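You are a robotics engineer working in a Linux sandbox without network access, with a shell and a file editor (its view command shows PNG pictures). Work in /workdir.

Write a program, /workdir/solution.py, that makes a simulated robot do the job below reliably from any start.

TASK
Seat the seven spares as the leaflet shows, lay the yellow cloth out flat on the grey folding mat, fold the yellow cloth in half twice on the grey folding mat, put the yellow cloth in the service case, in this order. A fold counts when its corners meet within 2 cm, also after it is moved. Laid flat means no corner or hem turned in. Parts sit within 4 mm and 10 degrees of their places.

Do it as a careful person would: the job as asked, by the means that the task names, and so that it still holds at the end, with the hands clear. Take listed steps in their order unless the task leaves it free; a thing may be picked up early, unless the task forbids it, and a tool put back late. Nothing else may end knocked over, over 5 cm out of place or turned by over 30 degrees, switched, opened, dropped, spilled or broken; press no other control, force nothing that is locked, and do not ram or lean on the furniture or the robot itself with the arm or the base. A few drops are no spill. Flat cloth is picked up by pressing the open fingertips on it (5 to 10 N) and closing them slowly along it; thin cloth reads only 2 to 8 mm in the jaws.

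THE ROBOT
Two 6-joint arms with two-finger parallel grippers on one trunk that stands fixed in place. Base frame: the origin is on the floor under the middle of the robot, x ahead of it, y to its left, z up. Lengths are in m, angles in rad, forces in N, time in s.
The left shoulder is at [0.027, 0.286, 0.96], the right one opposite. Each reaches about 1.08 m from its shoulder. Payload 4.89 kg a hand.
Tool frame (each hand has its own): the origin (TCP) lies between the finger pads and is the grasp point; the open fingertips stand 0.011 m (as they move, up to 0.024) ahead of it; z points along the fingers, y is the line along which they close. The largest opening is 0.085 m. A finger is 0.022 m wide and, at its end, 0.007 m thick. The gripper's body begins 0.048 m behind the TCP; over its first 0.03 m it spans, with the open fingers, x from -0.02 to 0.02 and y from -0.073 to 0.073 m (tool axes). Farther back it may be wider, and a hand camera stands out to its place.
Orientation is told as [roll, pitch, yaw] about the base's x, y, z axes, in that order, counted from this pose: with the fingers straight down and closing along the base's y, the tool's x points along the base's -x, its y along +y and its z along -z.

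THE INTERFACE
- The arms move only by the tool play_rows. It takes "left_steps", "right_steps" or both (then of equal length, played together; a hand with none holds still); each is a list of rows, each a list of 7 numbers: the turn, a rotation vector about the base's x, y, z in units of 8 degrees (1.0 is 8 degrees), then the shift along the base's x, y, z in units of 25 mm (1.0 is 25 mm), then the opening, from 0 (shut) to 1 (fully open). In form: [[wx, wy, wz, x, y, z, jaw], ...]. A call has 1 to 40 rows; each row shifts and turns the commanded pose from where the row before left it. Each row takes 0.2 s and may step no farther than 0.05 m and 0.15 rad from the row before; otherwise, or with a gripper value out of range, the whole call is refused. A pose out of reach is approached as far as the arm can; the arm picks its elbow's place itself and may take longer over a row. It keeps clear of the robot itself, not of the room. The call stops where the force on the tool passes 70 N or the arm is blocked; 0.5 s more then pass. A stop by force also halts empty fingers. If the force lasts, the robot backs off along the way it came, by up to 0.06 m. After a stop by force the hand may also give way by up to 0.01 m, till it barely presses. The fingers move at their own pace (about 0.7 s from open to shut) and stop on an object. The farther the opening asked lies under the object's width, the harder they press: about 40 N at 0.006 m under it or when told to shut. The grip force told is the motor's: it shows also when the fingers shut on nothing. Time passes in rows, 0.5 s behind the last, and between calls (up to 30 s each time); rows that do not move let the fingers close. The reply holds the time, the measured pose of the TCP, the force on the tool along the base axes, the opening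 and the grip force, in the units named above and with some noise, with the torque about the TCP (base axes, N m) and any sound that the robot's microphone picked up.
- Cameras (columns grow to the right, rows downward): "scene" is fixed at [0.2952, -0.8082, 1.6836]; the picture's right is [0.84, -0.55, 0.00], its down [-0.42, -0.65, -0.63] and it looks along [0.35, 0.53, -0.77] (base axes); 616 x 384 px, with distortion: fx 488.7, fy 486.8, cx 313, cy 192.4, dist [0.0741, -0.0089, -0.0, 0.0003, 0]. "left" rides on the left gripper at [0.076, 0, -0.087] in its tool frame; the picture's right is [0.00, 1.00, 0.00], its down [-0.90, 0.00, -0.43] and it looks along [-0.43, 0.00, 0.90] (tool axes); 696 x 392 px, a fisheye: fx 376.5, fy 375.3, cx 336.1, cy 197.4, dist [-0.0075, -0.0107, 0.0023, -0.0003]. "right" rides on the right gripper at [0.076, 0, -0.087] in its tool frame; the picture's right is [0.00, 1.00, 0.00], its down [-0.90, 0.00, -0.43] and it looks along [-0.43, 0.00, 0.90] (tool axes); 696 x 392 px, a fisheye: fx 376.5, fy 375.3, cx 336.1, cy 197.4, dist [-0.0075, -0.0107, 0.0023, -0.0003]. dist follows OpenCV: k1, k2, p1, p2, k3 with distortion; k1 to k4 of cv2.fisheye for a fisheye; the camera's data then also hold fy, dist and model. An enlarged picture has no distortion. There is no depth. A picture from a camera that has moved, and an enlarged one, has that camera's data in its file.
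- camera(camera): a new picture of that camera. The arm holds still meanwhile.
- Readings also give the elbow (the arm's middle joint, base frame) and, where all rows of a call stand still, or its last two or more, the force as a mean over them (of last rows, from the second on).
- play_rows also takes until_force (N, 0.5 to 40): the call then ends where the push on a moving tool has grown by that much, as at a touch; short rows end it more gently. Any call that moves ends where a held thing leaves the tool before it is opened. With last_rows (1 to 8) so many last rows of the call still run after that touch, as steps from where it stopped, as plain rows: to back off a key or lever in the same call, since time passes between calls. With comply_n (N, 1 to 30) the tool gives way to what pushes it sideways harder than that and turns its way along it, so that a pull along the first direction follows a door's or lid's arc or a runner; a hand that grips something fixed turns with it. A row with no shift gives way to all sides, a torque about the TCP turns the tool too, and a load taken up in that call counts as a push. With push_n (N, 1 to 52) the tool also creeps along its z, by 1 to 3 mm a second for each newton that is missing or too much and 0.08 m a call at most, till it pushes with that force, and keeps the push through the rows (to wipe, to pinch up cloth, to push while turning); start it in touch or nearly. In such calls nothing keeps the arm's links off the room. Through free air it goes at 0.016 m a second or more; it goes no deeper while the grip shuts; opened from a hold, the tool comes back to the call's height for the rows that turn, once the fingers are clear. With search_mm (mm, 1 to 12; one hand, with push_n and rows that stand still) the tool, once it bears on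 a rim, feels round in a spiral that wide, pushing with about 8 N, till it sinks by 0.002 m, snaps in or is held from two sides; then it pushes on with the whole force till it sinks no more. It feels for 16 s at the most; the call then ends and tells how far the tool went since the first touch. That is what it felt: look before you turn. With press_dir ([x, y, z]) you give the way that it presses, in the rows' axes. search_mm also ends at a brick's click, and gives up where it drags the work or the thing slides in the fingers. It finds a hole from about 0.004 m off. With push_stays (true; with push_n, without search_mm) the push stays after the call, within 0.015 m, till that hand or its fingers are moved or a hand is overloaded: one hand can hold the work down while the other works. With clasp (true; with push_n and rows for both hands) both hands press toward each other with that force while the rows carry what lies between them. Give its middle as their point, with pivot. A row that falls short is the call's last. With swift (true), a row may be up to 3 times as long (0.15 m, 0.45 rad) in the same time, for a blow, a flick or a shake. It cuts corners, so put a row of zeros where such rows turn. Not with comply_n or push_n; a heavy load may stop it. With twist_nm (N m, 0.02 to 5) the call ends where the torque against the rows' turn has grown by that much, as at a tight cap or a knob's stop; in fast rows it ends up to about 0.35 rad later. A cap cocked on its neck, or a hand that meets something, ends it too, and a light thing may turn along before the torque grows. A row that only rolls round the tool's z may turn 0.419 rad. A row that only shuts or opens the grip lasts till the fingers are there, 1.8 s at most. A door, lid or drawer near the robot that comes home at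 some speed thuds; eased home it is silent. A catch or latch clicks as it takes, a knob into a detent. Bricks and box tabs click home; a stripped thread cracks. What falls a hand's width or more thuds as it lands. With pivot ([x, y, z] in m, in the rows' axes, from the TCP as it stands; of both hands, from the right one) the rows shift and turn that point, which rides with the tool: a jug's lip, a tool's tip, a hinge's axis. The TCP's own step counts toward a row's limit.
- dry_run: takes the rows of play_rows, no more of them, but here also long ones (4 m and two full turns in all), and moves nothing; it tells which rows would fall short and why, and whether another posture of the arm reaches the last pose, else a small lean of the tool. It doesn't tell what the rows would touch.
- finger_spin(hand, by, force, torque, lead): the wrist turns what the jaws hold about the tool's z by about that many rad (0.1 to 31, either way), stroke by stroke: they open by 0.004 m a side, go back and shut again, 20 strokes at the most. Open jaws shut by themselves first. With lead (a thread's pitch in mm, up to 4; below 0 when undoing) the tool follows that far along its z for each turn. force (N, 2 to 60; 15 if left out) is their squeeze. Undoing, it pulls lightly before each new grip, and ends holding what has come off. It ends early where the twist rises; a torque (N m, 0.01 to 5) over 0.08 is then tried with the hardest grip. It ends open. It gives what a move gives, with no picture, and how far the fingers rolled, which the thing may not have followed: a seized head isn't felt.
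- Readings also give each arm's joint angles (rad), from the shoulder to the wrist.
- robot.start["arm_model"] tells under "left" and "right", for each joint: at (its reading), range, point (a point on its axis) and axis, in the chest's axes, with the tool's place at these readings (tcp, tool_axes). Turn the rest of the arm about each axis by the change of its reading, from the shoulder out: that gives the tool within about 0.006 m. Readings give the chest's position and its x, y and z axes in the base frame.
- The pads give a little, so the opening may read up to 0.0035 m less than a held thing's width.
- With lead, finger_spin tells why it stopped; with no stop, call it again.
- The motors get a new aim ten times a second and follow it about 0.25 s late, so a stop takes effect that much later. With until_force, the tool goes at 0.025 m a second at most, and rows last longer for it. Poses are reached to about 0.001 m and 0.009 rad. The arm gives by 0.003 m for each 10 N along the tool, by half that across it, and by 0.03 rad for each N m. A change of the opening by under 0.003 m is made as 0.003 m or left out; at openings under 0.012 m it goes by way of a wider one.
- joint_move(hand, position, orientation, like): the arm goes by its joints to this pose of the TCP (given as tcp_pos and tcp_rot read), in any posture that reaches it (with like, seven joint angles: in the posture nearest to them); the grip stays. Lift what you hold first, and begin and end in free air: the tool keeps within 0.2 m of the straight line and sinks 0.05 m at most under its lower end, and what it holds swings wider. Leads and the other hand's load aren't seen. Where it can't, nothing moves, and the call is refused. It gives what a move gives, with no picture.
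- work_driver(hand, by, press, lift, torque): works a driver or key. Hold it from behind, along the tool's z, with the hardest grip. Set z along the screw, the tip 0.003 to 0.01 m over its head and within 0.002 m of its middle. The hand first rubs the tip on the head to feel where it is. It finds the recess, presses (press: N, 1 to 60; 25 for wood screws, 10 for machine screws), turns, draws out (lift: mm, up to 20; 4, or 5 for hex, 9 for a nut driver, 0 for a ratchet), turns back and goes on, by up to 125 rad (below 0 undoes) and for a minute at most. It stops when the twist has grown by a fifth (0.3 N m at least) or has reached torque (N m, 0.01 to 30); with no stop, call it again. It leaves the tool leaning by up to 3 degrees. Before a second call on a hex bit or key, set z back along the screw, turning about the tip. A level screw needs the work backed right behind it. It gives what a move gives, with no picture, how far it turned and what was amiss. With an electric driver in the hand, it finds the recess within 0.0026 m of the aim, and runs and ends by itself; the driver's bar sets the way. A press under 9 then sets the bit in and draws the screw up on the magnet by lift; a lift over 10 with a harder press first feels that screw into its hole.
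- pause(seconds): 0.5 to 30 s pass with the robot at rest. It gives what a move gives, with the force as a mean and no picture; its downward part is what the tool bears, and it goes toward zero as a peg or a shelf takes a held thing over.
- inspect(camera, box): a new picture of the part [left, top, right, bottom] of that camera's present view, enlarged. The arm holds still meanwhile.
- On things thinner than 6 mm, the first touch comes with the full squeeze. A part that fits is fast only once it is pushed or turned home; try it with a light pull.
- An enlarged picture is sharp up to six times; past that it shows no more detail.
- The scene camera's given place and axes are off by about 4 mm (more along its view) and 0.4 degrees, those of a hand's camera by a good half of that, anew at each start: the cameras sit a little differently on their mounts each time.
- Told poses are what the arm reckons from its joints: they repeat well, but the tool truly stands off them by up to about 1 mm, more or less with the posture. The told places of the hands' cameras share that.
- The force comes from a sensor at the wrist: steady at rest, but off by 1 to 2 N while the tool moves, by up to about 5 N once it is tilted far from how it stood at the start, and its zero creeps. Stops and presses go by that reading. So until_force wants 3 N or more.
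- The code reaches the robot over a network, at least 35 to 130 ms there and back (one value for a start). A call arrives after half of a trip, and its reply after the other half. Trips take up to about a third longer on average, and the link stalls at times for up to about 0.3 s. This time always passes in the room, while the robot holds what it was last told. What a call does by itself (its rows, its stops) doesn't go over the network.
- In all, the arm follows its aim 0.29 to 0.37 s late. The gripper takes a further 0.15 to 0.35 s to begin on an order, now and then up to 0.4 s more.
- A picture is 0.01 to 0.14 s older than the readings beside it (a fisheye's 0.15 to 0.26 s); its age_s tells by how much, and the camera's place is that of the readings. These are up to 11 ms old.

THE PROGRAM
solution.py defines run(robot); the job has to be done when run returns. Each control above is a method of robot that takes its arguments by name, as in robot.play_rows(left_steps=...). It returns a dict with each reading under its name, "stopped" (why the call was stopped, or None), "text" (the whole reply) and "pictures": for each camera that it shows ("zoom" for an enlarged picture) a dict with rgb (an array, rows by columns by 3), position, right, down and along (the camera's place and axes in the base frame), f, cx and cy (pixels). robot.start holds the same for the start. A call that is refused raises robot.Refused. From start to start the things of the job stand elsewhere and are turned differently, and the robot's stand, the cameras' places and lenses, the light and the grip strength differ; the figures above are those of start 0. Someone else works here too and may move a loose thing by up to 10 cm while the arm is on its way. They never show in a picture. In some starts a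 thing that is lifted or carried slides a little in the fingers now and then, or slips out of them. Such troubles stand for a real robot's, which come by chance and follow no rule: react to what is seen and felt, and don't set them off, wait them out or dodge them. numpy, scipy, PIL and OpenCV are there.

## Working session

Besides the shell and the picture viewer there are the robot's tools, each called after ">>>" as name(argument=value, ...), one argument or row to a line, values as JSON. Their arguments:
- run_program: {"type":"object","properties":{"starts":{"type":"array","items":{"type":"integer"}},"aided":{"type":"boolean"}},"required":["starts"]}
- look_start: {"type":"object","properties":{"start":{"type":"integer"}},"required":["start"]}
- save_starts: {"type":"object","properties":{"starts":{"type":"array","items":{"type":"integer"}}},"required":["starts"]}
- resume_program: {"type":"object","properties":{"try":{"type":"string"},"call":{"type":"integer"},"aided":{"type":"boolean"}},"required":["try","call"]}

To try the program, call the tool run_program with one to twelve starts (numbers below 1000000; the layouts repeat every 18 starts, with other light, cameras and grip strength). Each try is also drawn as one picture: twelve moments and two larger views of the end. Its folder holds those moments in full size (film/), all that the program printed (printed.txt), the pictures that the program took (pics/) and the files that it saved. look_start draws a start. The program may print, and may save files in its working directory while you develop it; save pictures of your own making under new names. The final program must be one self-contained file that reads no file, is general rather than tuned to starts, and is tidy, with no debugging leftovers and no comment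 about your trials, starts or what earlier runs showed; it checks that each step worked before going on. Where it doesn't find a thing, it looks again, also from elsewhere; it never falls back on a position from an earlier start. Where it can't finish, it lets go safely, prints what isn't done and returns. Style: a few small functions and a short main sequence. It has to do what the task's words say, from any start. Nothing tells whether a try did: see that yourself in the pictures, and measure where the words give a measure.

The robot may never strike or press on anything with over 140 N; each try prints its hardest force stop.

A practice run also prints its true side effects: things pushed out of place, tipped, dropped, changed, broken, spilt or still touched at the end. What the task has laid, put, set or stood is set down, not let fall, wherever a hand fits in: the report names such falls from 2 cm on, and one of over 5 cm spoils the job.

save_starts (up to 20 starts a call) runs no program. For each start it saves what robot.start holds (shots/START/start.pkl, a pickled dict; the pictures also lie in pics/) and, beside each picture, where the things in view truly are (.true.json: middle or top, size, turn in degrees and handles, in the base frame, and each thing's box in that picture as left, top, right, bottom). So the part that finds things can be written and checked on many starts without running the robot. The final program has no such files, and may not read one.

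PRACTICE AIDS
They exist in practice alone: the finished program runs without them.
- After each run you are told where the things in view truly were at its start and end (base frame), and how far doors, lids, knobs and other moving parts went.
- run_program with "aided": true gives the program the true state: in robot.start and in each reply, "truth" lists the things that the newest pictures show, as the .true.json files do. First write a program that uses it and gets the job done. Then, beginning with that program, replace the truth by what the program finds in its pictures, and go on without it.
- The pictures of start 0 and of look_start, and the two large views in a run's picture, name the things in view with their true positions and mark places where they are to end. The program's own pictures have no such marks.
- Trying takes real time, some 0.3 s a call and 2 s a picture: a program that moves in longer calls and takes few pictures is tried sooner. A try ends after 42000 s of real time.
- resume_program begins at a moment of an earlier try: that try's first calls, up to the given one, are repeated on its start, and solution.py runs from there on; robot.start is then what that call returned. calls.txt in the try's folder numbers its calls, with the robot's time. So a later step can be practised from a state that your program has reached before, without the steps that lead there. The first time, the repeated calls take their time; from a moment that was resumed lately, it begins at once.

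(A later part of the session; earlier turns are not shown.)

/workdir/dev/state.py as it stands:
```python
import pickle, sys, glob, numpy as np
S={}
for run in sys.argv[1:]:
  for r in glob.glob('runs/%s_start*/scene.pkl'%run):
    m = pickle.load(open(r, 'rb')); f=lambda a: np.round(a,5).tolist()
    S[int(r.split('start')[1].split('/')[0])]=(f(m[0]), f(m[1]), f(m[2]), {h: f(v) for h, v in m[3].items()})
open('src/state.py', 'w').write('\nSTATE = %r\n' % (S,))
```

```bash
cd /workdir; cat src/f_fold.py src/g_main.py; cat src/d_see.py
```

```text
# ---------------------------------------------------------------- folding and stowing the cloth

def drape(arms, scene, grips, near):
    """Lift the cloth by the ridge that both hands hold, so that its halves hang together, and draw it down toward the left.
    Its hems land on the table; only then is its near end, which reaches near beyond the right hand, drawn out over the edge."""
    span = grips['left'][0].at - grips['right'][0].at
    start = grips['right'][0].at + span / 2
    end = np.array([scene.brink - overhang(scene) + norm(span) / 2 + near, scene.mat[1] + np.clip(0.03 - 0.3 * scene.mat[1], -0.005, 0.03)])

    def ridge(middle, turn=0):
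        return {hand: (Tip(middle + SIDE[hand] * norm(span) / 2 * along(turn), along(turn + 90)), turn, pitch)
                for hand, (_, _, pitch) in grips.items()}

    crease, early = ridge(end), ridge(end + [P.shift, 0])
    arms.move(fingers(ridge(start, heading(span)), 0, 0.15, step=0.015), fingers(early, 0.195, 0.15, 0, 25), step=0.02)
    arms.say('up', *HANDS)  #D
    if has_cloth(arms, *HANDS):
        path = (0.175, 0.135, 25, P.shift), (0.127, 0.1, 25, P.shift), (0.09, 0.068, 25, P.shift), (0.055, 0.04, 32, 0.8 * P.shift), (0.023, 0.014, 45, 0)
        arms.move(*[fingers(ridge(end + [x, 0]), inside, z, 0, slant) for inside, z, slant, x in path], step=0.015)
        arms.say('draped', *HANDS)  #D
        arms.move(fingers(crease, 0.023, 0.014, 0.04, 45, n=4), each(HANDS, 5), fingers(crease, -0.014, 0.014, 0.04, 45, n=5),
                  each(HANDS, 3), fingers(crease, -0.014, 0.06, 0.04, 20))


def fold_once(arms, scene, cloth):
    """Fold the flat cloth along its middle line from far to near; its near end comes to lie just over the table's edge."""
    near_right, far_right, far_left, near_left = corners_of(cloth)
    far, near = (far_right + far_left) / 2, (near_right + near_left) / 2
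    yaw = heading(far - near)
    for part in np.linspace(0.04, 0.11, 8):
        pitch = lean('left', np.r_[hem_at(far, near, part).at, MAT_TOP + 0.06], yaw, level=True)[0]
        if pitch <= 3:
            break
    log('   far grip', part, pitch)  #D
    grips = dict(left=(hem_at(far, near, part), yaw, pitch), right=(hem_at(far, near, 0.96), yaw, pitch))
    if gather(arms, grips):
        drape(arms, scene, grips, 0.04 * CLOTH)


def fold_again(arms, scene, cloth):
    """Take both layers of the doubled cloth's near end by their faces and lay them on its far end."""
    near_right, far_right, far_left, near_left = corners_of(cloth)
    grip = hem_grip(near_left[1] - P.crease, near_right[1] + 0.016)
    slant = take_faces(arms, scene, grip)
    if slant:
        edge, shift, end = scene.brink, far_right[1] - near_right[1], far_right[0] - P.short
        middle, last = (edge + end) / 2, least_slant(grip, end, shift, -20)
        path = ((edge + 0.012, 0.035, slant), (edge + 0.05, 0.08, 0.6 * slant), (middle, 0.1, 0.2 * slant),
                (middle + 0.055, 0.075, last / 3), (end - 0.02, 0.04, 0.7 * last), (end, 0.014, last))
        arms.move(*[on_hem(grip, *pose, 0, shift * (pose[0] - edge) / (end - edge)) for pose in path], step=0.012)
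        arms.say('over', *HANDS)  #D
        if SNAP: snap(arms, 'right', np.r_[end, grip['right'][0], 0.75], 0.05, 'over')  #D
        arms.move(each(HANDS, w=0.06), each(HANDS, 3), each(HANDS, 3, by=[0, 0, 0.05]))


def stow(arms, scene, cloth):
    """Pinch all four hems together, not far from the corners, and draw the cloth over the case's wall into its large compartment."""
    stand_by(arms, 'left', scene)
    scene.case = find_case(arms, scene.filled, scene.case)
    tip, bite = hem_at(*corners_of(cloth)[:2], 0.58), P.bite
    grip = {'right': (tip, heading(tip.out) + 90)}
    goal = {'right': (Tip(placed([-0.048, -0.069], scene.case), along(scene.case[2] - 90)), scene.case[2])}
    if pinch(arms, grip, bite, 0.005):
        arms.move(fingers(grip, bite - 0.012, 0.04), fingers(goal, 0.16, 0.04), fingers(goal, bite - 0.012, 0.035), step=0.012)
        arms.say('stowed', 'right')  #D
        if SNAP: sideview(arms, np.r_[placed([-0.059, 0], scene.case), 0.76], 'lay', 0.12)  #D
        for less, z, opening in (0.01, 0.022, 0), (0.003, 0.01, 0), (0.03, 0.01, 0.04):
            arms.move(fingers(goal, bite - less, z, opening, -25, n=4), each(goal, 2))
        arms.move(each(goal, 2), each(goal, 6, by=[0, 0, 0.06]))


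def has_shape(cloth, deep, across, slack=0.012):
    """Whether the cloth covers just the rectangle that it should: layers that are out of line stand out of it."""
    misses = sides_of(corners_of(cloth)) - [deep, across, deep, across]
    log('   SHAPE', (misses * 1000).round(1), 'fill %.3f' % (cloth.area * CLOTH ** 2 / (across * deep)), 'tips', np.round([tip.flaw for tip in cloth.tips], 1), 'seams', len(seams(cloth)))  #D
    return abs(misses).max() < slack and cloth.area * CLOTH ** 2 > (deep - slack) * (across - slack)


def folds_seen(cloth, scene):
    """How often the cloth lies neatly folded: 0, 1 or 2 times on the mat, 3 for twice in the case; None if in no such way."""
    if cloth.area < 0.4 and abs(local(cloth.outline, scene.case) + [0.059, 0]).max() < 0.095:
        return 3 if has_shape(cloth, 0.14, 0.14, 0.02) else None
    if cloth.area < 0.4:
        return 2 if in_place(cloth, scene) and has_shape(cloth, 0.14, 0.14) and len(seams(cloth)) < 1500 else None
    if cloth.area < 0.7:
        log('   hang', ((scene.brink - corners_of(cloth)[[0, 3], 0]) * 1000).round())  #D
        ready = abs(scene.brink - corners_of(cloth)[[0, 3], 0] - overhang(scene)).max() < 0.01
        return 1 if has_shape(cloth, 0.276, 0.139) and clean_corners(cloth) and ready else None
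    return 0 if lies_flat(cloth, scene) else None


def pack_cloth(arms, scene):
    """Flatten, fold twice and stow the cloth. A step that changed nothing is repeated; after one that spoilt it, all begins anew."""
    at = placed([0, 0.28], scene.mat)
    for _ in range(P.rounds):
        cloth, stage = flatten(arms, scene, at), 0
        log('FLAT', arms.n, round(arms.reading['clock'])); truth_gaps(arms)  #D
        for _ in range(7):
            (fold_once, fold_again, stow)[stage](arms, scene, cloth)
            release(arms)
            cloth = find_cloth(arms, scene, placed(*[([-0.1, -0.05], scene.mat), ([-0.03, -0.05], scene.mat), ([-0.059, 0], scene.case)][stage]))
            seen, at = folds_seen(cloth, scene), cloth.outline.mean(0)
            log(('FOLD1', 'FOLD2', 'STOW')[stage], seen, arms.n, round(arms.reading['clock'])); truth_gaps(arms)  #D
            if SNAP: sideview(arms, np.r_[at, 0.75], 'f%d' % stage, 0.15 if stage == 0 else 0.1)  #D
            if seen is None and cloth.area < (0.62, 0.34, 0)[stage] and P.force: seen = stage + 1  #D
            if seen not in (stage, stage + 1):
                break
            if seen == 3:
                return
            stage = seen
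    raise Unfinished('the cloth could not be folded and stowed')
SNAP = 1; P = SimpleNamespace(rounds=3, force=0, hang=0.018, hang17=0.008, brink=0.35, turns=2, corner=0.021, lay=0, bite=0.052, snap=1, raised=0.005, crease=0.022, short=0.021, shift=0.014)  #D


def truth_gaps(arms):  #D
    for t in arms.thing('yellow cloth'):  #D
        C = np.array(t['own_corners']); P = (0, 1), (2, 3), (1, 2), (3, 0), (0, 2), (1, 3)  #D
        log('   GAPS', [round(norm(C[i] - C[j]) * 1000) for i, j in P], '2d', [round(norm((C[i] - C[j])[:2]) * 1000) for i, j in P], 'z', ((C[:, 2] - 0.743) * 1000).round(), t['lies_open'])  #D


def close_up(arms, cloth, ks, tag):  #D
    h = 'left' if arms.pos('left')[2] > arms.pos('right')[2] else 'right'  #D
    for k in ks:  #D
        at = corners_of(cloth)[k]; pic = arms.look(h, np.r_[at, 0.748], 0.05)  #D
        pickle.dump((pic, at, corners_of(cloth), arms.thing('yellow cloth')), open('cu_%03d_%s_%d.pkl' % (arms.n, tag, k), 'wb'))  #D


# ---------------------------------------------------------------- the job

def clear_away(arms):
    """Set down whatever is still held and take both hands clear."""
    release(arms)
    for hand in HANDS:
        arms.park(hand)


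def run(robot):
    arms, left_to_do = Arms(robot), 'the spares and the cloth'
    try:
        scene = survey(arms)
        pickle.dump((scene.mat, scene.leaflet, scene.case, arms.mount), open('scene.pkl', 'wb'))  #D
        while scene.filled < len(POCKETS):
            seat_next(arms, scene)
        left_to_do = 'the cloth'
        pack_cloth(arms, scene)
        print('Done: the spares are seated and the folded cloth is in the case.')
    except (Unfinished, robot.Refused) as trouble:
        print(f'Not done: {left_to_do} ({trouble}).')
        log('not done', trouble)  #D
    except Exception:  #D
        import traceback; log(traceback.format_exc()); print('BUG')  #D
    clear_away(arms)


# ---------------------------------------------------------------- seeing the cloth

CLOTH, CLOTH_TOP = 0.273, MAT_TOP + 0.002
SIDE = {'left': 1, 'right': -1}
Tip = namedtuple('Tip', 'at out flaw index', defaults=(0, 0))
Cloth = namedtuple('Cloth', 'outline area tips pic')


def cross(a, b):
    return a[..., 0] * b[..., 1] - a[..., 1] * b[..., 0]


def fit_line(points):
    """A point on the best line, its direction from the first point to the last, and the largest miss."""
    middle = points.mean(0)
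    way = np.linalg.svd(points - middle, full_matrices=False)[2][0]
    return middle, way * np.sign(way @ (points[-1] - points[0])), abs(cross(points - middle, way)).max()


def meet(a, b):
    return a[0] + a[1] * cross(b[0] - a[0], b[1]) / (cross(a[1], b[1]) + 1e-9)


def tips_of(outline):
    """The outline's sharp turns; the flaw tells how unlike a true corner each one looks."""
    before, after = outline - np.roll(outline, 12, 0), np.roll(outline, -12, 0) - outline
    turn = np.arctan2(cross(before, after), (before * after).sum(1))
    tips = []
    for i in np.flatnonzero((turn > 0.6) & (turn == maximum_filter1d(turn, 25, mode='wrap'))):
        a, b = (fit_line(outline.take(i + way * np.arange(4, 24), 0, mode='wrap')) for way in (-1, 1))
        angle = np.degrees(np.arccos(np.clip(a[1] @ b[1], -1, 1)))
        flaw = max(0, (angle - 98) / 10, (75 - angle) / 40) + norm(meet(a, b) - outline[i]) / 0.004 + max(a[2], b[2]) / 0.003
        tips.append(Tip(outline[i], -unit(a[1] + b[1]), min(flaw, 9), i))
    return tips


def trace(pic, mid, half, scene, px=0.0006):
    """The largest yellow patch near mid, with its outline anticlockwise in 1 mm steps; None if there is none."""
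    places = grid(mid, half, px)
    mask = (paint(blur(sample(pic, places, CLOTH_TOP), 1), 'yellow') > 0.5) & ~off_limits(places, scene)
    _, patches = cv2.connectedComponents(cv2.morphologyEx(np.uint8(mask), cv2.MORPH_CLOSE, np.ones((5, 5))))
    sizes = np.bincount(patches[mask], minlength=1)
    if sizes.max() * px ** 2 < 0.005:
        return None
    border = cv2.findContours(np.uint8(patches == sizes.argmax()), cv2.RETR_EXTERNAL, cv2.CHAIN_APPROX_NONE)[0][0][:, 0]
    points = gaussian_filter1d(places[border[:, 1], border[:, 0]], 1, axis=0, mode='wrap')
    area = cross(points, np.roll(points, -1, 0)).sum() / 2
    points = points[::int(np.sign(area))]
    way = np.r_[0, norm(np.diff(points, axis=0)).cumsum()]
    outline = np.c_[tuple(np.interp(np.arange(0, way[-1], 0.001), way, part) for part in points.T)]
    return Cloth(outline, abs(area) / CLOTH ** 2, tips_of(outline), pic)


def stand_by(arms, hand, scene):
    """Take an empty hand out of the other's way."""
    here, spot = arms.pos(hand), np.r_[np.maximum(scene.mat[:2] + [-0.15, SIDE[hand] * 0.38], [0.42, -1]), TABLE + 0.26]
    if norm(here - spot) > 0.02:
        arms.go(hand, dict(p=[*here[:2], max(here[2], TABLE + 0.2)]), dict(p=spot, yaw=0))


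def see_cloth(arms, scene, at, hand='left', radius=0.24):
    """The cloth from above, the view centred on it; None if it is not near at."""
    for _ in range(3):
        arms.jaw[hand] = OPEN
        cloth = trace(arms.view(hand, np.r_[at[:2], CLOTH_TOP], radius, 0.16 + radius, back=0.33 * radius), at, radius + 0.04, scene)
        if cloth is None:
            return None
        middle = (cloth.outline.min(0) + cloth.outline.max(0)) / 2
        pixels = project(cloth.pic, np.c_[cloth.outline, np.full(len(cloth.outline), CLOTH_TOP)])
        if pixels.min() > 8 and (pixels < np.subtract(cloth.pic['rgb'].shape[1::-1], 8)).all() and norm(middle - at[:2]) < 0.09:
            break
        at = middle
    draw(arms, cloth, middle, hand)  #D
    return cloth


def find_cloth(arms, scene, at):
    """The cloth near at or anywhere else on the table."""
    places = [at, *placed([[0, 0.28], [0, 0], [0.15, 0.3], [0, -0.3], [0, -0.6], [0, 0.55]], scene.mat)]
    for place in places:
        hand = 'left' if place[1] > scene.mat[1] - 0.2 else 'right'
        stand_by(arms, HANDS[hand == 'left'], scene)
        cloth = see_cloth(arms, scene, place, hand)
        if cloth:
            return cloth
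    raise Unfinished('the cloth was not found')


def corners_of(cloth):
    """Where the cloth's four sides would meet: near right, far right, far left, near left."""
    centre, _, turn = cv2.minAreaRect(np.float32(cloth.outline))
    sides = []
    for way in wrap(turn, 90) + np.array([180, -90, 0, 90]):
        out, across = local(cloth.outline, np.r_[centre, way]).T
        on_side = np.flatnonzero((out > 0) & (abs(across) < 0.7 * abs(across).max()))
        sides.append(fit_line(cloth.outline[on_side]))
    return np.array([meet(a, b) for a, b in zip(sides, sides[1:] + sides[:1])])


def hem_at(a, b, part):
    """A place on the side from corner a to the next corner b."""
    return Tip(a + part * (b - a), turned(unit(b - a), -90))


def seams(cloth, px=0.0006):
    """Places inside the outline where an edge that lies on top shows as a line."""
    places = grid(cloth.outline.mean(0), 0.18, px)
    inside = cv2.fillPoly(np.zeros(places.shape[:2], np.uint8), [np.int32((cloth.outline - places[0, 0])[:, ::-1] / px)], 1)
    depth = cv2.distanceTransform(inside, cv2.DIST_L2, 3) * px
    shade, core = np.log(np.nan_to_num(sample(cloth.pic, places, CLOTH_TOP)[..., :2].mean(-1)) + 10), np.float32(depth > 0.003)
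    shade, lines = core * (shade - blur(core * shade, 8) / (blur(core, 8) + 1e-6)), 0
    for turn in range(0, 180, 15):
        u, v = np.moveaxis(turned(np.dstack(np.mgrid[-20:21, -20:21]), turn), -1, 0)
        bell = np.exp(-(u / 10) ** 2 - (v / 1.7) ** 2)
        step, ridge = v * bell, (v ** 2 - np.average(v ** 2, weights=bell)) * bell
        lines = np.maximum(lines, np.hypot(*[cv2.filter2D(shade, -1, kernel / abs(kernel).sum()) for kernel in (step, ridge)]))
    return places[(depth > 0.006) & (lines > max(0.012, 3.5 * np.median(lines[depth > 0.006])))]


def flaws(cloth, limit, marks=()):
    """The corners and hems that are turned in, by the outline and marks inside it; each flaw tells how far in it reaches."""
    corners, points = corners_of(cloth), np.vstack([cloth.outline, *marks])
    outs = turned(unit(np.roll(corners, -1, 0) - corners), -90)
    depths = ((corners - points[:, None]) * outs).sum(-1)
    size = depths.min(1) * (1 + (np.arange(len(points)) < len(cloth.outline))) * (depths.min(1) < 0.06)
    found = []
    while size.max() > limit:
        k = size.argmax()
        sides = depths[k] < depths[k].min() + 0.025
        found.append(Tip(points[k] + depths[k, sides] @ outs[sides], unit(outs[sides].sum(0)), size[k] * np.sqrt(sides.sum())))
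        size[norm(points - points[k]) < 0.05] = 0
    log('   flaws', [(t.at.round(3).tolist(), round(heading(t.out)), round(t.flaw * 1000)) for t in found], 'sides', sides_of(corners).round(4), 'diag', norm(corners[:2] - corners[2:]).round(3))  #D
    return found


def sides_of(corners):
    return norm(corners - np.roll(corners, -1, 0))


def clean_corners(cloth):
    """Whether the outline comes to one sharp tip at each of the four corners."""
    return all(any(tip.flaw < 3 and norm(tip.at - corner) < 0.011 for tip in cloth.tips) for corner in corners_of(cloth))


def corner_tips(arms, scene, cloth):
    """The tips of the cloth's corners; each one's flaw is its height, from the parallax to a second view."""
    middle = cloth.outline.mean(0)
    other = trace(arms.view('left', np.r_[middle, CLOTH_TOP], 0.24, 0.36, -90, back=0.1), middle, 0.28, scene)
    tips = []
    if other: pickle.dump((cloth.pic, other.pic, arms.thing('yellow cloth')), open('st_%03d.pkl' % arms.n, 'wb'))  #D
    for out in unit(corners_of(cloth) - middle) if other else []:
        seen = np.array([view.outline[view.outline @ out > (view.outline @ out).max() - 0.0012].mean(0) for view in (cloth, other)])
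        eyes = np.array([view.pic['position'] for view in (cloth, other)])
        slopes = (seen - eyes[:, :2]) / (eyes[:, 2:] - CLOTH_TOP)
        height = (seen[0] - seen[1]) @ unit(slopes[0] - slopes[1]) / norm(slopes[0] - slopes[1])
        tips.append(Tip(seen[0] - height * slopes[0], out, height))
    for C in [np.array(t['own_corners']) for t in arms.thing('yellow cloth')]: log('   heights', [(round(t.flaw * 1000), round((C[norm(C[:, :2] - t.at).argmin(), 2] - 0.743) * 1000), round(norm(C[:, :2] - t.at).min() * 1000)) for t in tips])  #D
    return tips


def edge_near(arms, hand, tip, lowest=False):
    """The edge of the cloth's top layer at a tip, or of whichever stands out farthest, from close by; None if there is none."""
    pic, pose = arms.look(hand, np.r_[tip.at, CLOTH_TOP], 0.04), np.r_[tip.at, heading(tip.out)]
    steps = np.dstack(np.mgrid[-0.03:0.02:0.0004, -0.013:0.013:0.0004])
    image = np.nan_to_num(blur(sample(pic, placed(steps, pose), CLOTH_TOP), 1))
    yellow = paint(image, 'yellow') > 0.5
    yellow &= lowest | (image[..., 0] > 0.45 * np.percentile(yellow * image[..., 0], 97))
    covered = yellow.sum(1) > 3
    ends = [end for end in np.flatnonzero(covered[:-1] & ~covered[1:]) if covered[max(0, end - 9):end].sum() == 9]
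    log('   edge', hand, (steps[ends, 0, 0] * 1000).round(1))  #D
    if not ends:
        return None
    last = slice(ends[0] - 9, ends[0])
    edge = (steps[ends[-1], 0, 0], 0) if lowest else (steps[ends[0], 0, 0], steps[last][yellow[last]][:, 1].mean())
    return tip._replace(at=placed(edge, pose))


def draw(arms, cloth, mid, tag):  #D
    im = np.nan_to_num(sample(cloth.pic, grid(mid, 0.21, 0.0006), CLOTH_TOP)).astype(np.uint8)[..., ::-1].copy()  #D
    cr = lambda p: tuple(int(v) for v in ((np.asarray(p)[:2] - mid[:2]) / 0.0006 + 350)[::-1])  #D
    for t in cloth.tips: cv2.circle(im, cr(t.at), 9, (255, 0, 0), 2); cv2.putText(im, '%.1f' % t.flaw, cr(t.at + 0.02 * t.out - [-0.005, 0.015]), 0, 1, (255, 255, 255), 3)  #D
    tr = (arms.thing('yellow cloth') or [None])[0]  #D
    for c in tr['own_corners'] if tr else []: cv2.circle(im, cr(c), 7, (0, 0, 255), -1); cv2.putText(im, '%d' % round((c[2] - 0.743) * 1000), cr(np.add(c, [0.008, 0.005, 0])), 0, 0.9, (0, 0, 255), 2)  #D
    cv2.imwrite('sv_%03d_%s.jpg' % (arms.n, tag), im); pickle.dump((cloth.pic, tr, mid), open('sv_%03d_%s.pkl' % (arms.n, tag), 'wb'))  #D
    log('   cloth', arms.n, tag, 'area %.2f' % cloth.area, tr and tr['lies_open'], tr and tr['own_corners'])  #D
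```

```bash
cd /workdir; cat src/a_base.py; cat src/x_dev.py src/x_v.py src/x_s.py src/m_h1.py src/m_cloth.py; cat build.sh b.sh
```

```text
"""Pack the service case: seat the seven spares, then flatten the cloth, fold it twice and stow it."""
from collections import namedtuple
from itertools import chain, permutations
from types import SimpleNamespace

import cv2
import numpy as np
from scipy.ndimage import gaussian_filter1d, maximum_filter1d
from scipy.optimize import least_squares
from scipy.spatial.transform import Rotation
import pickle, time  #D
T0 = time.time()  #D
np.set_printoptions(precision=4, suppress=True, linewidth=200)  #D
def log(*a):  #D
    with open('log.txt', 'a') as f: print(*a, file=f)  #D

HANDS = ('left', 'right')
ARM_ROOT = {'left': np.array([0.06, 0.42, 0.96]), 'right': np.array([0.06, -0.42, 0.96])}
OPEN = 0.085
TABLE = 0.74


class Unfinished(Exception):
    """A step of the job could not be done."""


# ---------------------------------------------------------------- geometry

def wrap(angle, period=360):
    return (angle + period / 2) % period - period / 2


def heading(v):
    return np.degrees(np.arctan2(v[1], v[0]))


def along(degrees):
    return np.array([np.cos(np.radians(degrees)), np.sin(np.radians(degrees))])


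def norm(v):
    return np.linalg.norm(v, axis=-1)


def unit(v):
    return np.asarray(v, float) / (norm(v)[..., None] + 1e-12)


def turned(points, degrees):
    c, s = along(degrees)
    return np.asarray(points, float) @ np.array([[c, s], [-s, c]])


def placed(points, pose):
    """Points given in the frame of a thing at pose (x, y, turn), in the base frame."""
    return pose[:2] + turned(points, pose[2])


def local(points, pose):
    """The reverse of placed."""
    return turned(np.asarray(points)[..., :2] - pose[:2], -pose[2])


def axes(yaw, pitch=0, roll=0):
    """Tool axes; pitch swings the fingers forward and roll to the left, as seen at that yaw."""
    return Rotation.from_euler('yxz', [-pitch, roll, yaw], degrees=True).as_matrix() @ np.diag([-1, 1, -1])


def tip_ahead(opening):
    return np.interp(opening, [0, 0.02, 0.04, 0.06, OPEN], [0.0245, 0.024, 0.022, 0.0185, 0.011])


def reaches(hand, point, yaw, pitch=0, roll=0):
    """Whether the upper arm and forearm can span the way to the wrist in this pose."""
    fingers = axes(yaw, pitch, roll)[:, 2]
    wrist = point - 0.2421 * fingers - ARM_ROOT[hand]
    offset = np.degrees(np.arcsin(min(1, 0.134 / norm(wrist[:2]))))
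    ahead = np.r_[along(heading(wrist) + (offset if hand == 'left' else -offset)), 0]
    link = unit(np.cross(fingers, [-ahead[1], ahead[0], 0]))
    span = wrist - 0.1 * link * np.sign(link @ ahead)
    return np.hypot(span @ ahead, span[2]) < 0.797


def lean(hand, point, yaw, level=False):
    """The least (pitch, roll) that brings a point within reach; level keeps both fingertips equally high."""
    way = along(heading(point - ARM_ROOT[hand]) - yaw)
    if level:
        way = np.array([np.sign(way[0]), 0])
    return way * next((tilt for tilt in range(50) if reaches(hand, point, yaw, *way * tilt)), 50)


# ---------------------------------------------------------------- the robot

class Arms:
    """Moves and looks. A goal holds any of: p (place), by (shift), yaw, tilt (pitch, roll), w (opening)."""

    def __init__(self, robot):
        self.robot, self.reading = robot, robot.start
        if 'left_tcp_pos' not in self.reading: self.reading = robot.pause(seconds=0.5)  #D
        self.jaw = {hand: OPEN for hand in HANDS}
        self.jaw = {h: min(OPEN, self.width(h)) if self.width(h) > 0.012 else 0. for h in HANDS}  #D
        self.lens = {hand: robot.camera(camera=hand)['pictures'][hand] for hand in HANDS}
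        self.mount = {hand: np.zeros(6) for hand in HANDS}
        self.n = 2; self.truth = None  #D

    def pos(self, hand):
        return np.array(self.reading[hand + '_tcp_pos'])

    def angles(self, hand):
        pitch, roll, yaw = Rotation.from_euler('xyz', self.reading[hand + '_tcp_rot']).as_euler('yxz', degrees=True)
        middle = -35 if hand == 'left' else 35
        return np.array([middle + wrap(yaw - middle), -pitch, roll])

    def width(self, hand):
        return self.reading[hand + '_width']

    def say(s, tag, *hs):  #D
        for h in hs: log('%3d %4.0fs(%4.0f) %-8s %-5s p=%s a=%s w=%.4f F=%s g=%.0f T=%s' % (s.n, s.reading['clock'], time.time() - T0, tag, h, s.pos(h), s.angles(h).round(), s.width(h), np.array(s.reading[h + '_ft_force']), s.reading[h + '_finger_force'], np.array(s.reading[h + '_wrist_torque'])))  #D
    def thing(s, name):  #D
        return [t for t in s.truth or [] if name in t['name']]  #D
    def rows(self, legs, step):
        """Rows for the legs, each a dict of goals by hand, and where they end."""
        now = {hand: np.r_[self.pos(hand), self.angles(hand), self.jaw[hand]]
               for hand in HANDS if any(hand in leg for leg in legs)}
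        rows = {hand: [] for hand in now}
        for leg in legs:
            then = {}
            for hand, old in now.items():
                goal = leg.get(hand, {})
                point = goal.get('p', old[:3]) + np.array(goal.get('by', (0, 0, 0)))
                yaw = goal.get('yaw', old[3])
                tilt = goal.get('tilt', lean(hand, point, yaw) if 'p' in goal else old[4:6])
                then[hand] = np.r_[point, yaw, tilt, goal.get('w', old[6])]
            count = leg.get('n') or int(max(max(norm((then[h] - now[h])[:3]) / leg.get('step', step),
                                                norm((then[h] - now[h])[3:6]) / 7.5) for h in now)) + 1
            for hand in now:
                path = np.linspace(now[hand], then[hand], count + 1)
                for a, b in zip(path, path[1:]):
                    turn = Rotation.from_matrix(axes(*b[3:6]) @ axes(*a[3:6]).T).as_rotvec(degrees=True)
                    opening = b[6] if 'n' in leg else then[hand][6]
                    rows[hand].append(np.r_[turn / 8, (b - a)[:3] / 0.025, np.clip(opening / OPEN, 0, 1)].tolist())
            now = then
        return rows, now

    def move(self, *legs, step=0.045, **options):
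        """Play the legs; tells whether every hand got to its goal."""
        rows, end = self.rows(legs, step)
        for first in range(0, len(next(iter(rows.values()))), 40):
            steps = {hand + '_steps': rows[hand][first:first + 40] for hand in rows}
            self.reading = self.robot.play_rows(**steps, **options)
            self.n += 1  #D
            if self.reading['stopped']:
                if 'as much as was asked' not in self.reading['stopped']: log('  STOPPED', self.n, self.reading['stopped'])  #D
                break
        self.jaw.update({hand: end[hand][6] for hand in end})
        for h in end:  #D
            if norm(end[h][:3] - self.pos(h)) > 0.008 and not options: log('  SHORT', self.n, h, end[h], self.pos(h), self.angles(h), [l for l in self.reading['text'].split('\n') if not l.startswith(('left_', 'right_', 'chest', 'clock'))])  #D
        if 'sound' in self.reading['text'] or 'hear' in self.reading['text']: log('  SOUND', self.n, [l for l in self.reading['text'].split('\n') if 'sound' in l or 'hear' in l])  #D
        return not self.reading['stopped'] and all(norm(end[hand][:3] - self.pos(hand)) < 0.006 for hand in end)

    def can(self, *legs):
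        """Whether the arms could play the legs."""
        rows, _ = self.rows(legs, 0.2)
        self.n += 1  #D
        return 'fall short' not in self.robot.dry_run(**{hand + '_steps': rows[hand] for hand in rows})['text']

    def go(self, hand, *goals, **options):
        return self.move(*[{hand: goal} for goal in goals], **options)

    def park(self, hand):
        """Lift a hand and draw it back to its own side."""
        here = self.pos(hand)
        self.go(hand, dict(p=[*here[:2], max(here[2], TABLE + 0.2)]),
                dict(p=[0.38, 0.58 if hand == 'left' else -0.58, TABLE + 0.42], yaw=0))

    def look(self, hand, at=None, radius=None):
        """A still picture from a hand: its whole view, or enlarged round a point."""
        self.reading = self.robot.pause(seconds=0.5)
        if at is None:
            reply = self.robot.camera(camera=hand)
            self.n += 2; self.truth = reply.get('truth')  #D
            return trued(reply['pictures'][hand], self.mount[hand])
        frame = axes(*self.angles(hand))
        right, down, ahead = np.array([[0, 1, 0], [-0.9, 0, -0.43], [-0.43, 0, 0.9]]) @ frame.T
        view = dict(self.lens[hand], position=self.pos(hand) + frame @ [0.076, 0, -0.087],
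                    right=right, down=down, along=ahead)
        rim = project(view, [np.add(at, [*radius * along(a), 0]) for a in range(0, 360, 30)])
        low = np.clip(rim.min(0), 0, [636, 332])
        high = np.clip(rim.max(0), low + 60, [696, 392])
        reply = self.robot.inspect(camera=hand, box=[int(v) for v in (*low, *high)])
        self.n += 2; self.truth = reply.get('truth')  #D
        return trued(reply['pictures']['zoom'], self.mount[hand])

    def view(self, hand, at, radius, height, yaw=0, pitch=0, back=0.03):
        """Bring a hand as nearly over a point as it reaches, height above the table, and look at the point."""
        point = np.r_[at[:2] - along(yaw) * (back + height * np.tan(np.radians(pitch))), TABLE + height]
        while not reaches(hand, point, yaw, *lean(hand, point, yaw).clip(-10, 10) + [pitch, 0]):
            point[:2] -= 0.005 * unit(point[:2] - ARM_ROOT[hand][:2])
        tilt = (pitch, 0) if reaches(hand, point, yaw, pitch) else lean(hand, point, yaw).clip(-10, 10) + [pitch, 0]
        here = self.pos(hand)
        rise = [dict(p=[*here[:2], min(point[2], TABLE + 0.16)])] if here[2] < min(point[2], TABLE + 0.14) - 0.005 else []
        self.go(hand, *rise, dict(p=point, yaw=yaw, tilt=tilt))
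        return self.look(hand, at, radius)


def truth_cloth(arms, hand='left'):
    r = arms.robot.camera(camera='scene'); arms.n += 1; arms.truth = r.get('truth')
    t = arms.thing('yellow cloth')[0]
    return np.array(t['own_corners']), t['lies_open']


def square(C):
    m = C.mean(0)
    return {k: C[np.argmax((C - m)[:, :2] @ v)] for k, v in dict(nl=(-1, 1), nr=(-1, -1), fl=(1, 1), fr=(1, -1)).items()}


def snap(arms, hand, at, r, tag):
    pic = arms.look(hand, at, r)
    cv2.imwrite('sv_%03d_%s.jpg' % (arms.n, tag), pic['rgb'][::-1, ::-1, ::-1])
    t = arms.thing('yellow cloth')
    if t: log('   snap', arms.n, tag, t[0]['lies_open'], t[0]['own_corners'])


def observe(arms, hand, at, yaw, dist=0.16, height=0.09, pitch=40):
    arms.go(hand, dict(p=[*(at[:2] - along(yaw) * dist), TABLE + height + 0.08], yaw=yaw, tilt=(pitch, 0), w=OPEN), dict(by=[0, 0, -0.08]))


def topview(arms, mat, tag, side=True):
    arms.move({'right': dict(p=[mat[0] - 0.15, mat[1] - 0.36, 1.0], yaw=0), 'left': dict(w=OPEN, by=[0, 0, 0.1])})
    pic = arms.view('left', np.r_[mat[:2], MAT_TOP], 0.23, 0.36, 0, back=0.06)
    im = np.nan_to_num(sample(pic, grid(mat, 0.2, 0.0005), 0.744)).astype(np.uint8)[..., ::-1].copy()
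    t = arms.thing('yellow cloth')[0]; C = np.array(t['own_corners'])
    for j, c in enumerate(C):
        q = ((c[:2] - mat[:2]) / 0.0005 + 400)[::-1].astype(int); cv2.circle(im, tuple(q), 4, (0, 0, 255), -1); cv2.putText(im, '%d' % round((c[2] - 0.743) * 1000), tuple(q + [6, -6]), 0, 0.8, (255, 0, 0), 2)
    cv2.imwrite('sv_%03d_%s.jpg' % (arms.n, tag), im)
    pickle.dump((pic, t, mat), open('sv_%03d_%s.pkl' % (arms.n, tag), 'wb'))
    log('   top', arms.n, tag, t['lies_open'], C.tolist(), 'sides', norm(C - np.roll(C, 1, 0)).round(3), 'diag', norm(C - np.roll(C, 2, 0))[:2].round(3))
    if side: sideview(arms, np.r_[C.mean(0)[:2], 0.75], tag)
    return C


def sideview(arms, p, tag, r=0.17):
    sc = arms.lens.get('scene')
    if sc is None: sc = arms.lens['scene'] = arms.robot.camera(camera='scene')['pictures']['scene']; arms.n += 1
    uv = project(sc, p); s = r / norm(p - sc['position']) * sc['f']
    b = np.clip([uv[0] - s * 1.2, uv[1] - s * 1.2, uv[0] + s * 1.2, uv[1] + s * 1.2], 0, [616, 384, 616, 384])
    r = arms.robot.inspect(camera='scene', box=[int(v) for v in b]); arms.n += 1; arms.truth = r.get('truth')
    cv2.imwrite('sv_%03d_%s_s.jpg' % (arms.n, tag), r['pictures']['zoom']['rgb'][..., ::-1])
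    log('   side', arms.n, tag, [t['own_corners'] for t in arms.thing('yellow cloth')])
MAT_TOP = TABLE + 0.002


def resumed(robot, state):
    arms = Arms(robot)
    mat, leaflet, case, mount = state
    arms.mount = {h: np.array(m) for h, m in mount.items()}
    return arms, SimpleNamespace(mat=np.array(mat), brink=mat[0] - 0.218, leaflet=np.array(leaflet), case=np.array(case), loose=[], filled=7)


def variant():
    import fcntl
    with open('/workdir/queue.txt', 'r+') as f:
        fcntl.flock(f, fcntl.LOCK_EX); lines = f.read().split('\n'); f.seek(0); f.truncate(); f.write('\n'.join(lines[1:]))
    log('VARIANT', lines[0])
    return SimpleNamespace(**eval('dict(%s)' % lines[0]))


def report(arms, scene, at, tag):
    cloth = find_cloth(arms, scene, at)
    flaws(cloth, 0.012); truth_gaps(arms)
    log(tag, arms.n, round(arms.reading['clock']))
    return cloth


def report_case(arms, scene, tag='STOW'):
    cloth = see_cloth(arms, scene, placed([-0.059, 0], scene.case), 'right', 0.14)
    if cloth: flaws(cloth, 0.012); log('   in case', local(cloth.outline, scene.case).min(0) + [0.059, 0], local(cloth.outline, scene.case).max(0) + [0.059, 0]); truth_gaps(arms)
    log(tag, arms.n, round(arms.reading['clock']))
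    sideview(arms, np.r_[placed([-0.059, 0], scene.case), 0.75], 'case', 0.1)
    return cloth


def stow_edge(arms, scene, cloth):
    stand_by(arms, 'left', scene)
    corners = corners_of(cloth)
    if P.where == 'hem':
        tip = hem_at(corners[0], corners[1], P.part)
        grip = {'right': (tip, heading(tip.out) + 90 + P.flip)}
        goal = {'right': (Tip(placed([-0.059 + (P.part - 0.5) * 0.135, -P.fin], scene.case), along(scene.case[2] - 90)), scene.case[2] + P.flip)}
    elif P.where == 'crease':
        tip = hem_at(corners[3], corners[2], P.part); tip = tip._replace(out=-tip.out)
        grip = {'right': (tip, heading(tip.out) - 90)}
        goal = {'right': (Tip(placed([-0.059 + (P.part - 0.5) * 0.135, P.fin], scene.case), along(scene.case[2] + 90)), scene.case[2])}
    else:
        out = unit(corners[1] - corners[3])
        tip = Tip(cloth.outline[(cloth.outline @ out).argmax()], out)
        grip = {'right': (tip, heading(out) + 90)}
        goal = {'right': (Tip(placed([-0.059 + P.fin, -P.fin], scene.case), along(scene.case[2] - 45)), scene.case[2] + 45)}
    if pinch(arms, grip, P.bite, P.thick):
        snap(arms, 'right', np.r_[tip.at, 0.765], 0.06, 'held'); truth_gaps(arms); sideview(arms, np.r_[cloth.outline.mean(0), 0.76], 'held', 0.1)
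        for inside, z in P.up:
            arms.move(fingers(grip, inside, z), step=0.015)
        arms.say('hung', 'right'); sideview(arms, arms.pos('right') - [0, 0, 0.06], 'hung', 0.13); truth_gaps(arms)
        for inside, z, slant in P.lay_path:
            arms.move(fingers(goal, inside, z, 0, slant), step=0.012)
        arms.say('lay', 'right'); sideview(arms, np.r_[placed([-0.059, 0], scene.case), 0.76], 'lay', 0.12); truth_gaps(arms)
        arms.move(each(goal, w=0.04), each(goal, 4), each(goal, 6, by=[*0.005 * goal['right'][0].out, 0.06]))


def run(robot):
    try:
        vars(P).update(vars(variant()))
        globals()['SNAP'] = P.snap
        arms, scene = resumed(robot, STATE[P.s])
        cloth = report(arms, scene, placed([-0.03, -0.05], scene.mat), 'START')
        if '1' in P.op:
            fold_once(arms, scene, cloth); release(arms)
            cloth = report(arms, scene, placed([-0.1, -0.05], scene.mat), 'FOLD1')
            sideview(arms, np.r_[cloth.outline.mean(0), 0.75], 'f1', 0.15)
        if '2' in P.op:
            fold_again(arms, scene, cloth); release(arms)
            cloth = report(arms, scene, placed([-0.03, -0.05], scene.mat), 'FOLD2')
            sideview(arms, np.r_[cloth.outline.mean(0), 0.75], 'f2', 0.1)
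        if 'p' in P.op:
            press_crease(arms, scene, cloth)
            cloth = report(arms, scene, placed([-0.03, -0.05], scene.mat), 'PRESSED')
            sideview(arms, np.r_[cloth.outline.mean(0), 0.75], 'pressed', 0.1)
        if 'c' in P.op:
            stow_corner(arms, scene, cloth); release(arms); report_case(arms, scene)
        if 'e' in P.op:
            stow_edge(arms, scene, cloth); release(arms); report_case(arms, scene)
        if 'd' in P.op:
            draw_out(arms, scene, cloth); release(arms)
            cloth = report(arms, scene, placed([-0.16, -0.05], scene.mat), 'DRAWN'); log('   out', scene.brink - corners_of(cloth)[[0, 3], 0])
            sideview(arms, np.r_[cloth.outline.mean(0), 0.75], 'out', 0.1)
        if 's' in P.op:
            stow(arms, scene, cloth); release(arms); report_case(arms, scene)
        if 'r' in P.op:
            stand_by(arms, 'left', scene)
            for m in (0.638, 0.143), (0.688, 0.193), (0.738, 0.193), (0.788, 0.143), (0.688, 0.093), (0.788, -0.007):
                y = m[1] + np.clip(0.03 - 0.3 * m[1], -0.005, 0.03) + 0.057; b = m[0] - 0.218
                log(m, round(y, 3), [(pitch, next((sl for sl in range(50, 0, -5) if arms.can(*[on_hem({'right': (y, pitch, side)}, b - 0.045, z, sl, 0.06) for z in (0.03, -0.024)])), 0)) for side, pitch in ((1, 0), (1, -15), (-1, 0), (-1, 15))])
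    except Exception:
        import traceback; log(traceback.format_exc()); print('BUG')


def run(robot):
    arms = Arms(robot)
    try:
        vars(P).update(vars(variant())); CAP[0] = 620
        scene = survey(arms); scene.filled = 7
        pickle.dump((scene.mat, scene.leaflet, scene.case, arms.mount), open('scene.pkl', 'wb'))
        pack_cloth(arms, scene)
    except Unfinished as e:
        print('not done:', e); log('not done', e)
    except Exception:
        import traceback; log(traceback.format_exc()); print('BUG')
#!/bin/bash
# usage: build.sh files...   (dev build);  FINAL=1 build.sh files...
cd /workdir/src
if [ -n "$FINAL" ]; then cat "$@" | grep -v '#D$' > ../solution.py; else cat "$@" > ../solution.py; fi
cd ..; python3 -c "import ast;ast.parse(open('solution.py').read())" && wc -l solution.py
#!/bin/bash
./build.sh a_base.py b_see.py c_spares.py d_see.py e_flat.py $( [ -f src/f_fold.py ] && echo f_fold.py ) x_dev.py state.py "$@"
```

```bash
cd /workdir; sed -n '/^def stow/,/^def has_shape/p' /tmp/src_bak_0600/f_fold.py; ls runs | tail -30; cat dev/seq.py; cat dev/ends.py; nproc; cat src/state.py | cut -c1-600
```

```text
def stow(arms, scene, cloth):
    """Pinch all four hems together, not far from the corners, and draw the cloth over the case's wall into its large compartment."""
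    stand_by(arms, 'left', scene)
    scene.case = find_case(arms, scene.filled, scene.case)
    tip, bite = hem_at(*corners_of(cloth)[:2], P.part), P.bite
    grip = {'right': (tip, heading(tip.out) + 90)}
    goal = {'right': (Tip(placed([-0.059 + 0.135 * (P.part - 0.5), -0.072], scene.case), along(scene.case[2] - 90)), scene.case[2])}
    if pinch(arms, grip, bite, P.thick):
        arms.move(fingers(grip, bite - 0.012, 0.04), fingers(goal, 0.16, 0.04), fingers(goal, bite - 0.007 - P.sweep, 0.035), step=0.012)
        arms.say('stowed', 'right')  #D
        if SNAP: sideview(arms, np.r_[placed([-0.059, 0], scene.case), 0.76], 'lay', 0.12)  #D
        for more, z, opening, slant in P.rel:
            arms.move(fingers(goal, bite + more, z, opening, slant, n=4), each(goal, 2))
            if SNAP > 1: arms.say('rel', 'right'); sideview(arms, np.r_[placed([-0.03, -0.05], scene.case), 0.76], 'rel', 0.06); truth_gaps(arms)  #D
        arms.move(each(goal, 2), each(goal, 6, by=[0, 0, 0.06]))


def has_shape(cloth, deep, across, slack=0.012):
126_start103
127_start103
128_start108
128_start109
128_start110
128_start111
128_start112
128_start113
128_start115
128_start116
128_start117
128_start120
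128_start121
128_start122
129_start117
130_start117
131_start117
132_start117
133_start127
133_start129
133_start132
133_start134
133_start136
133_start137
133_start139
133_start141
133_start142
133_start143
133_start146
133_start153
import sys,glob,re
for r in sorted(glob.glob('runs/%s_start*'%sys.argv[1]), key=lambda r:int(r.split('start')[1])):
    if sys.argv[2:] and r.split('start')[1] not in sys.argv[2:]: continue
    s=int(r.split('start')[1]); out='%d L%d:'%(s,s%18); prev=''; on=False
    for l in open(r+'/log.txt'):
        m=re.match(r'\s+cloth (\d+) (\w+) area (\S+)',l); t=''
        if m: on=True; t=' .%s'%m[3][2:] if m[3][0]=='0' else ' 1.'; t=t if m[2]=='left' else ''
        elif not on: continue
        elif ' trailed ' in l: t=' T' + ('' if 'w=0.0000' not in l else 'x')
        elif ' taut ' in l and 'left' in l: t=' LAY'
        elif ' hung ' in l and 'left' in l: t=' TURN'
        elif ' slid ' in l and 'left' in l: t='s'
        elif l.startswith('   visit'): t='v'
        elif l.startswith('   pluck'): t=' PLUCK'
        elif l.startswith('SMOOTH'): t='S'
        elif re.match('FLAT|FOLD|STOW',l): w=l.split(); t=' **%s%s@%s**'%(w[0],'' if w[0]=='FLAT' else '='+w[1],w[-1])
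        elif 'STOPPED' in l: t='!'
        elif 'LANDED' in l: t='^'
        out+=t
    print(out)
import sys,glob,re
for r in sorted(glob.glob('runs/%s_start*'%sys.argv[1]), key=lambda r:int(r.split('start')[1])):
    if sys.argv[2:] and r.split('start')[1] not in sys.argv[2:]: continue
    L=open(r+'/log.txt').read().split('\n'); s=int(r.split('start')[1]); print('==',s,'layout',s%18)
    k=next((i for i,l in enumerate(L) if l.startswith('FLAT')),len(L)-3)
    out=''; stage=None
    for l in L[k:]:
        m=re.match(r'\s*(\d+)\s+\d+s\(\s*\d+\) (\w+)\s+(\w+).* w=(\S+) .*g=(\d+)',l)
        if m:
            if m[2] not in ('up','draped','over','gathered'): out+=' %s:%s %.1f/%s'%(m[2],m[3][0],float(m[4])*1000,m[5])
        elif 'SHAPE' in l or ' hang ' in l: out+=' '+re.sub(' +',' ',l.strip()).replace('SHAPE','')
        elif any(t in l for t in ('not done','STOPPED','SHORT','Error','LANDED','SOUND')): out+=' !'+l[:100]
        elif re.match('FLAT|FOLD|STOW',l): stage=l
        elif 'GAPS' in l and stage:
            g=eval(l[l.find('['):l.find(']')+1]); g2=eval(l[l.find('2d')+3:l.find(' z ')])
            gs='' if 'FLAT' in stage else (g[2:4] if 'FOLD1' in stage else (max(g),max(g2)))
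            print(' ',stage,gs,re.sub(' +',' ',l[l.find(' z '):]),'|',out); out=''; stage=None
    if out: print('  ',out)
2

STATE = {99: ([0.6875, 0.04311, -0.06068], [0.90313, -0.15201, -15.0], [0.66914, -0.25115, 0.02184], {'left': [-0.00441, 0.00223, 0.00338, -0.00036, 0.00233, -0.00185], 'right': [-0.00071, -0.00059, -0.0008, 0.00169, 0.00307, -0.00116]}), 90: ([0.68934, -0.00731, 0.00302], [0.91855, -0.2363, -3.0], [0.66954, -0.29926, -0.00641], {'left': [0.00173, 9e-05, 0.00022, 0.00065, 0.00151, 0.00052], 'right': [-0.00133, 0.00033, -9e-05, 0.00212, 0.00082, 0.00229]}), 103: ([0.73701, 0.19377, -0.02816], [0.98332, -0.05371, 3.0], [0.71927, -0.10101, -0.111], {'left': [0.00285, -0.00038, 0.00058, 0.00049, -
```

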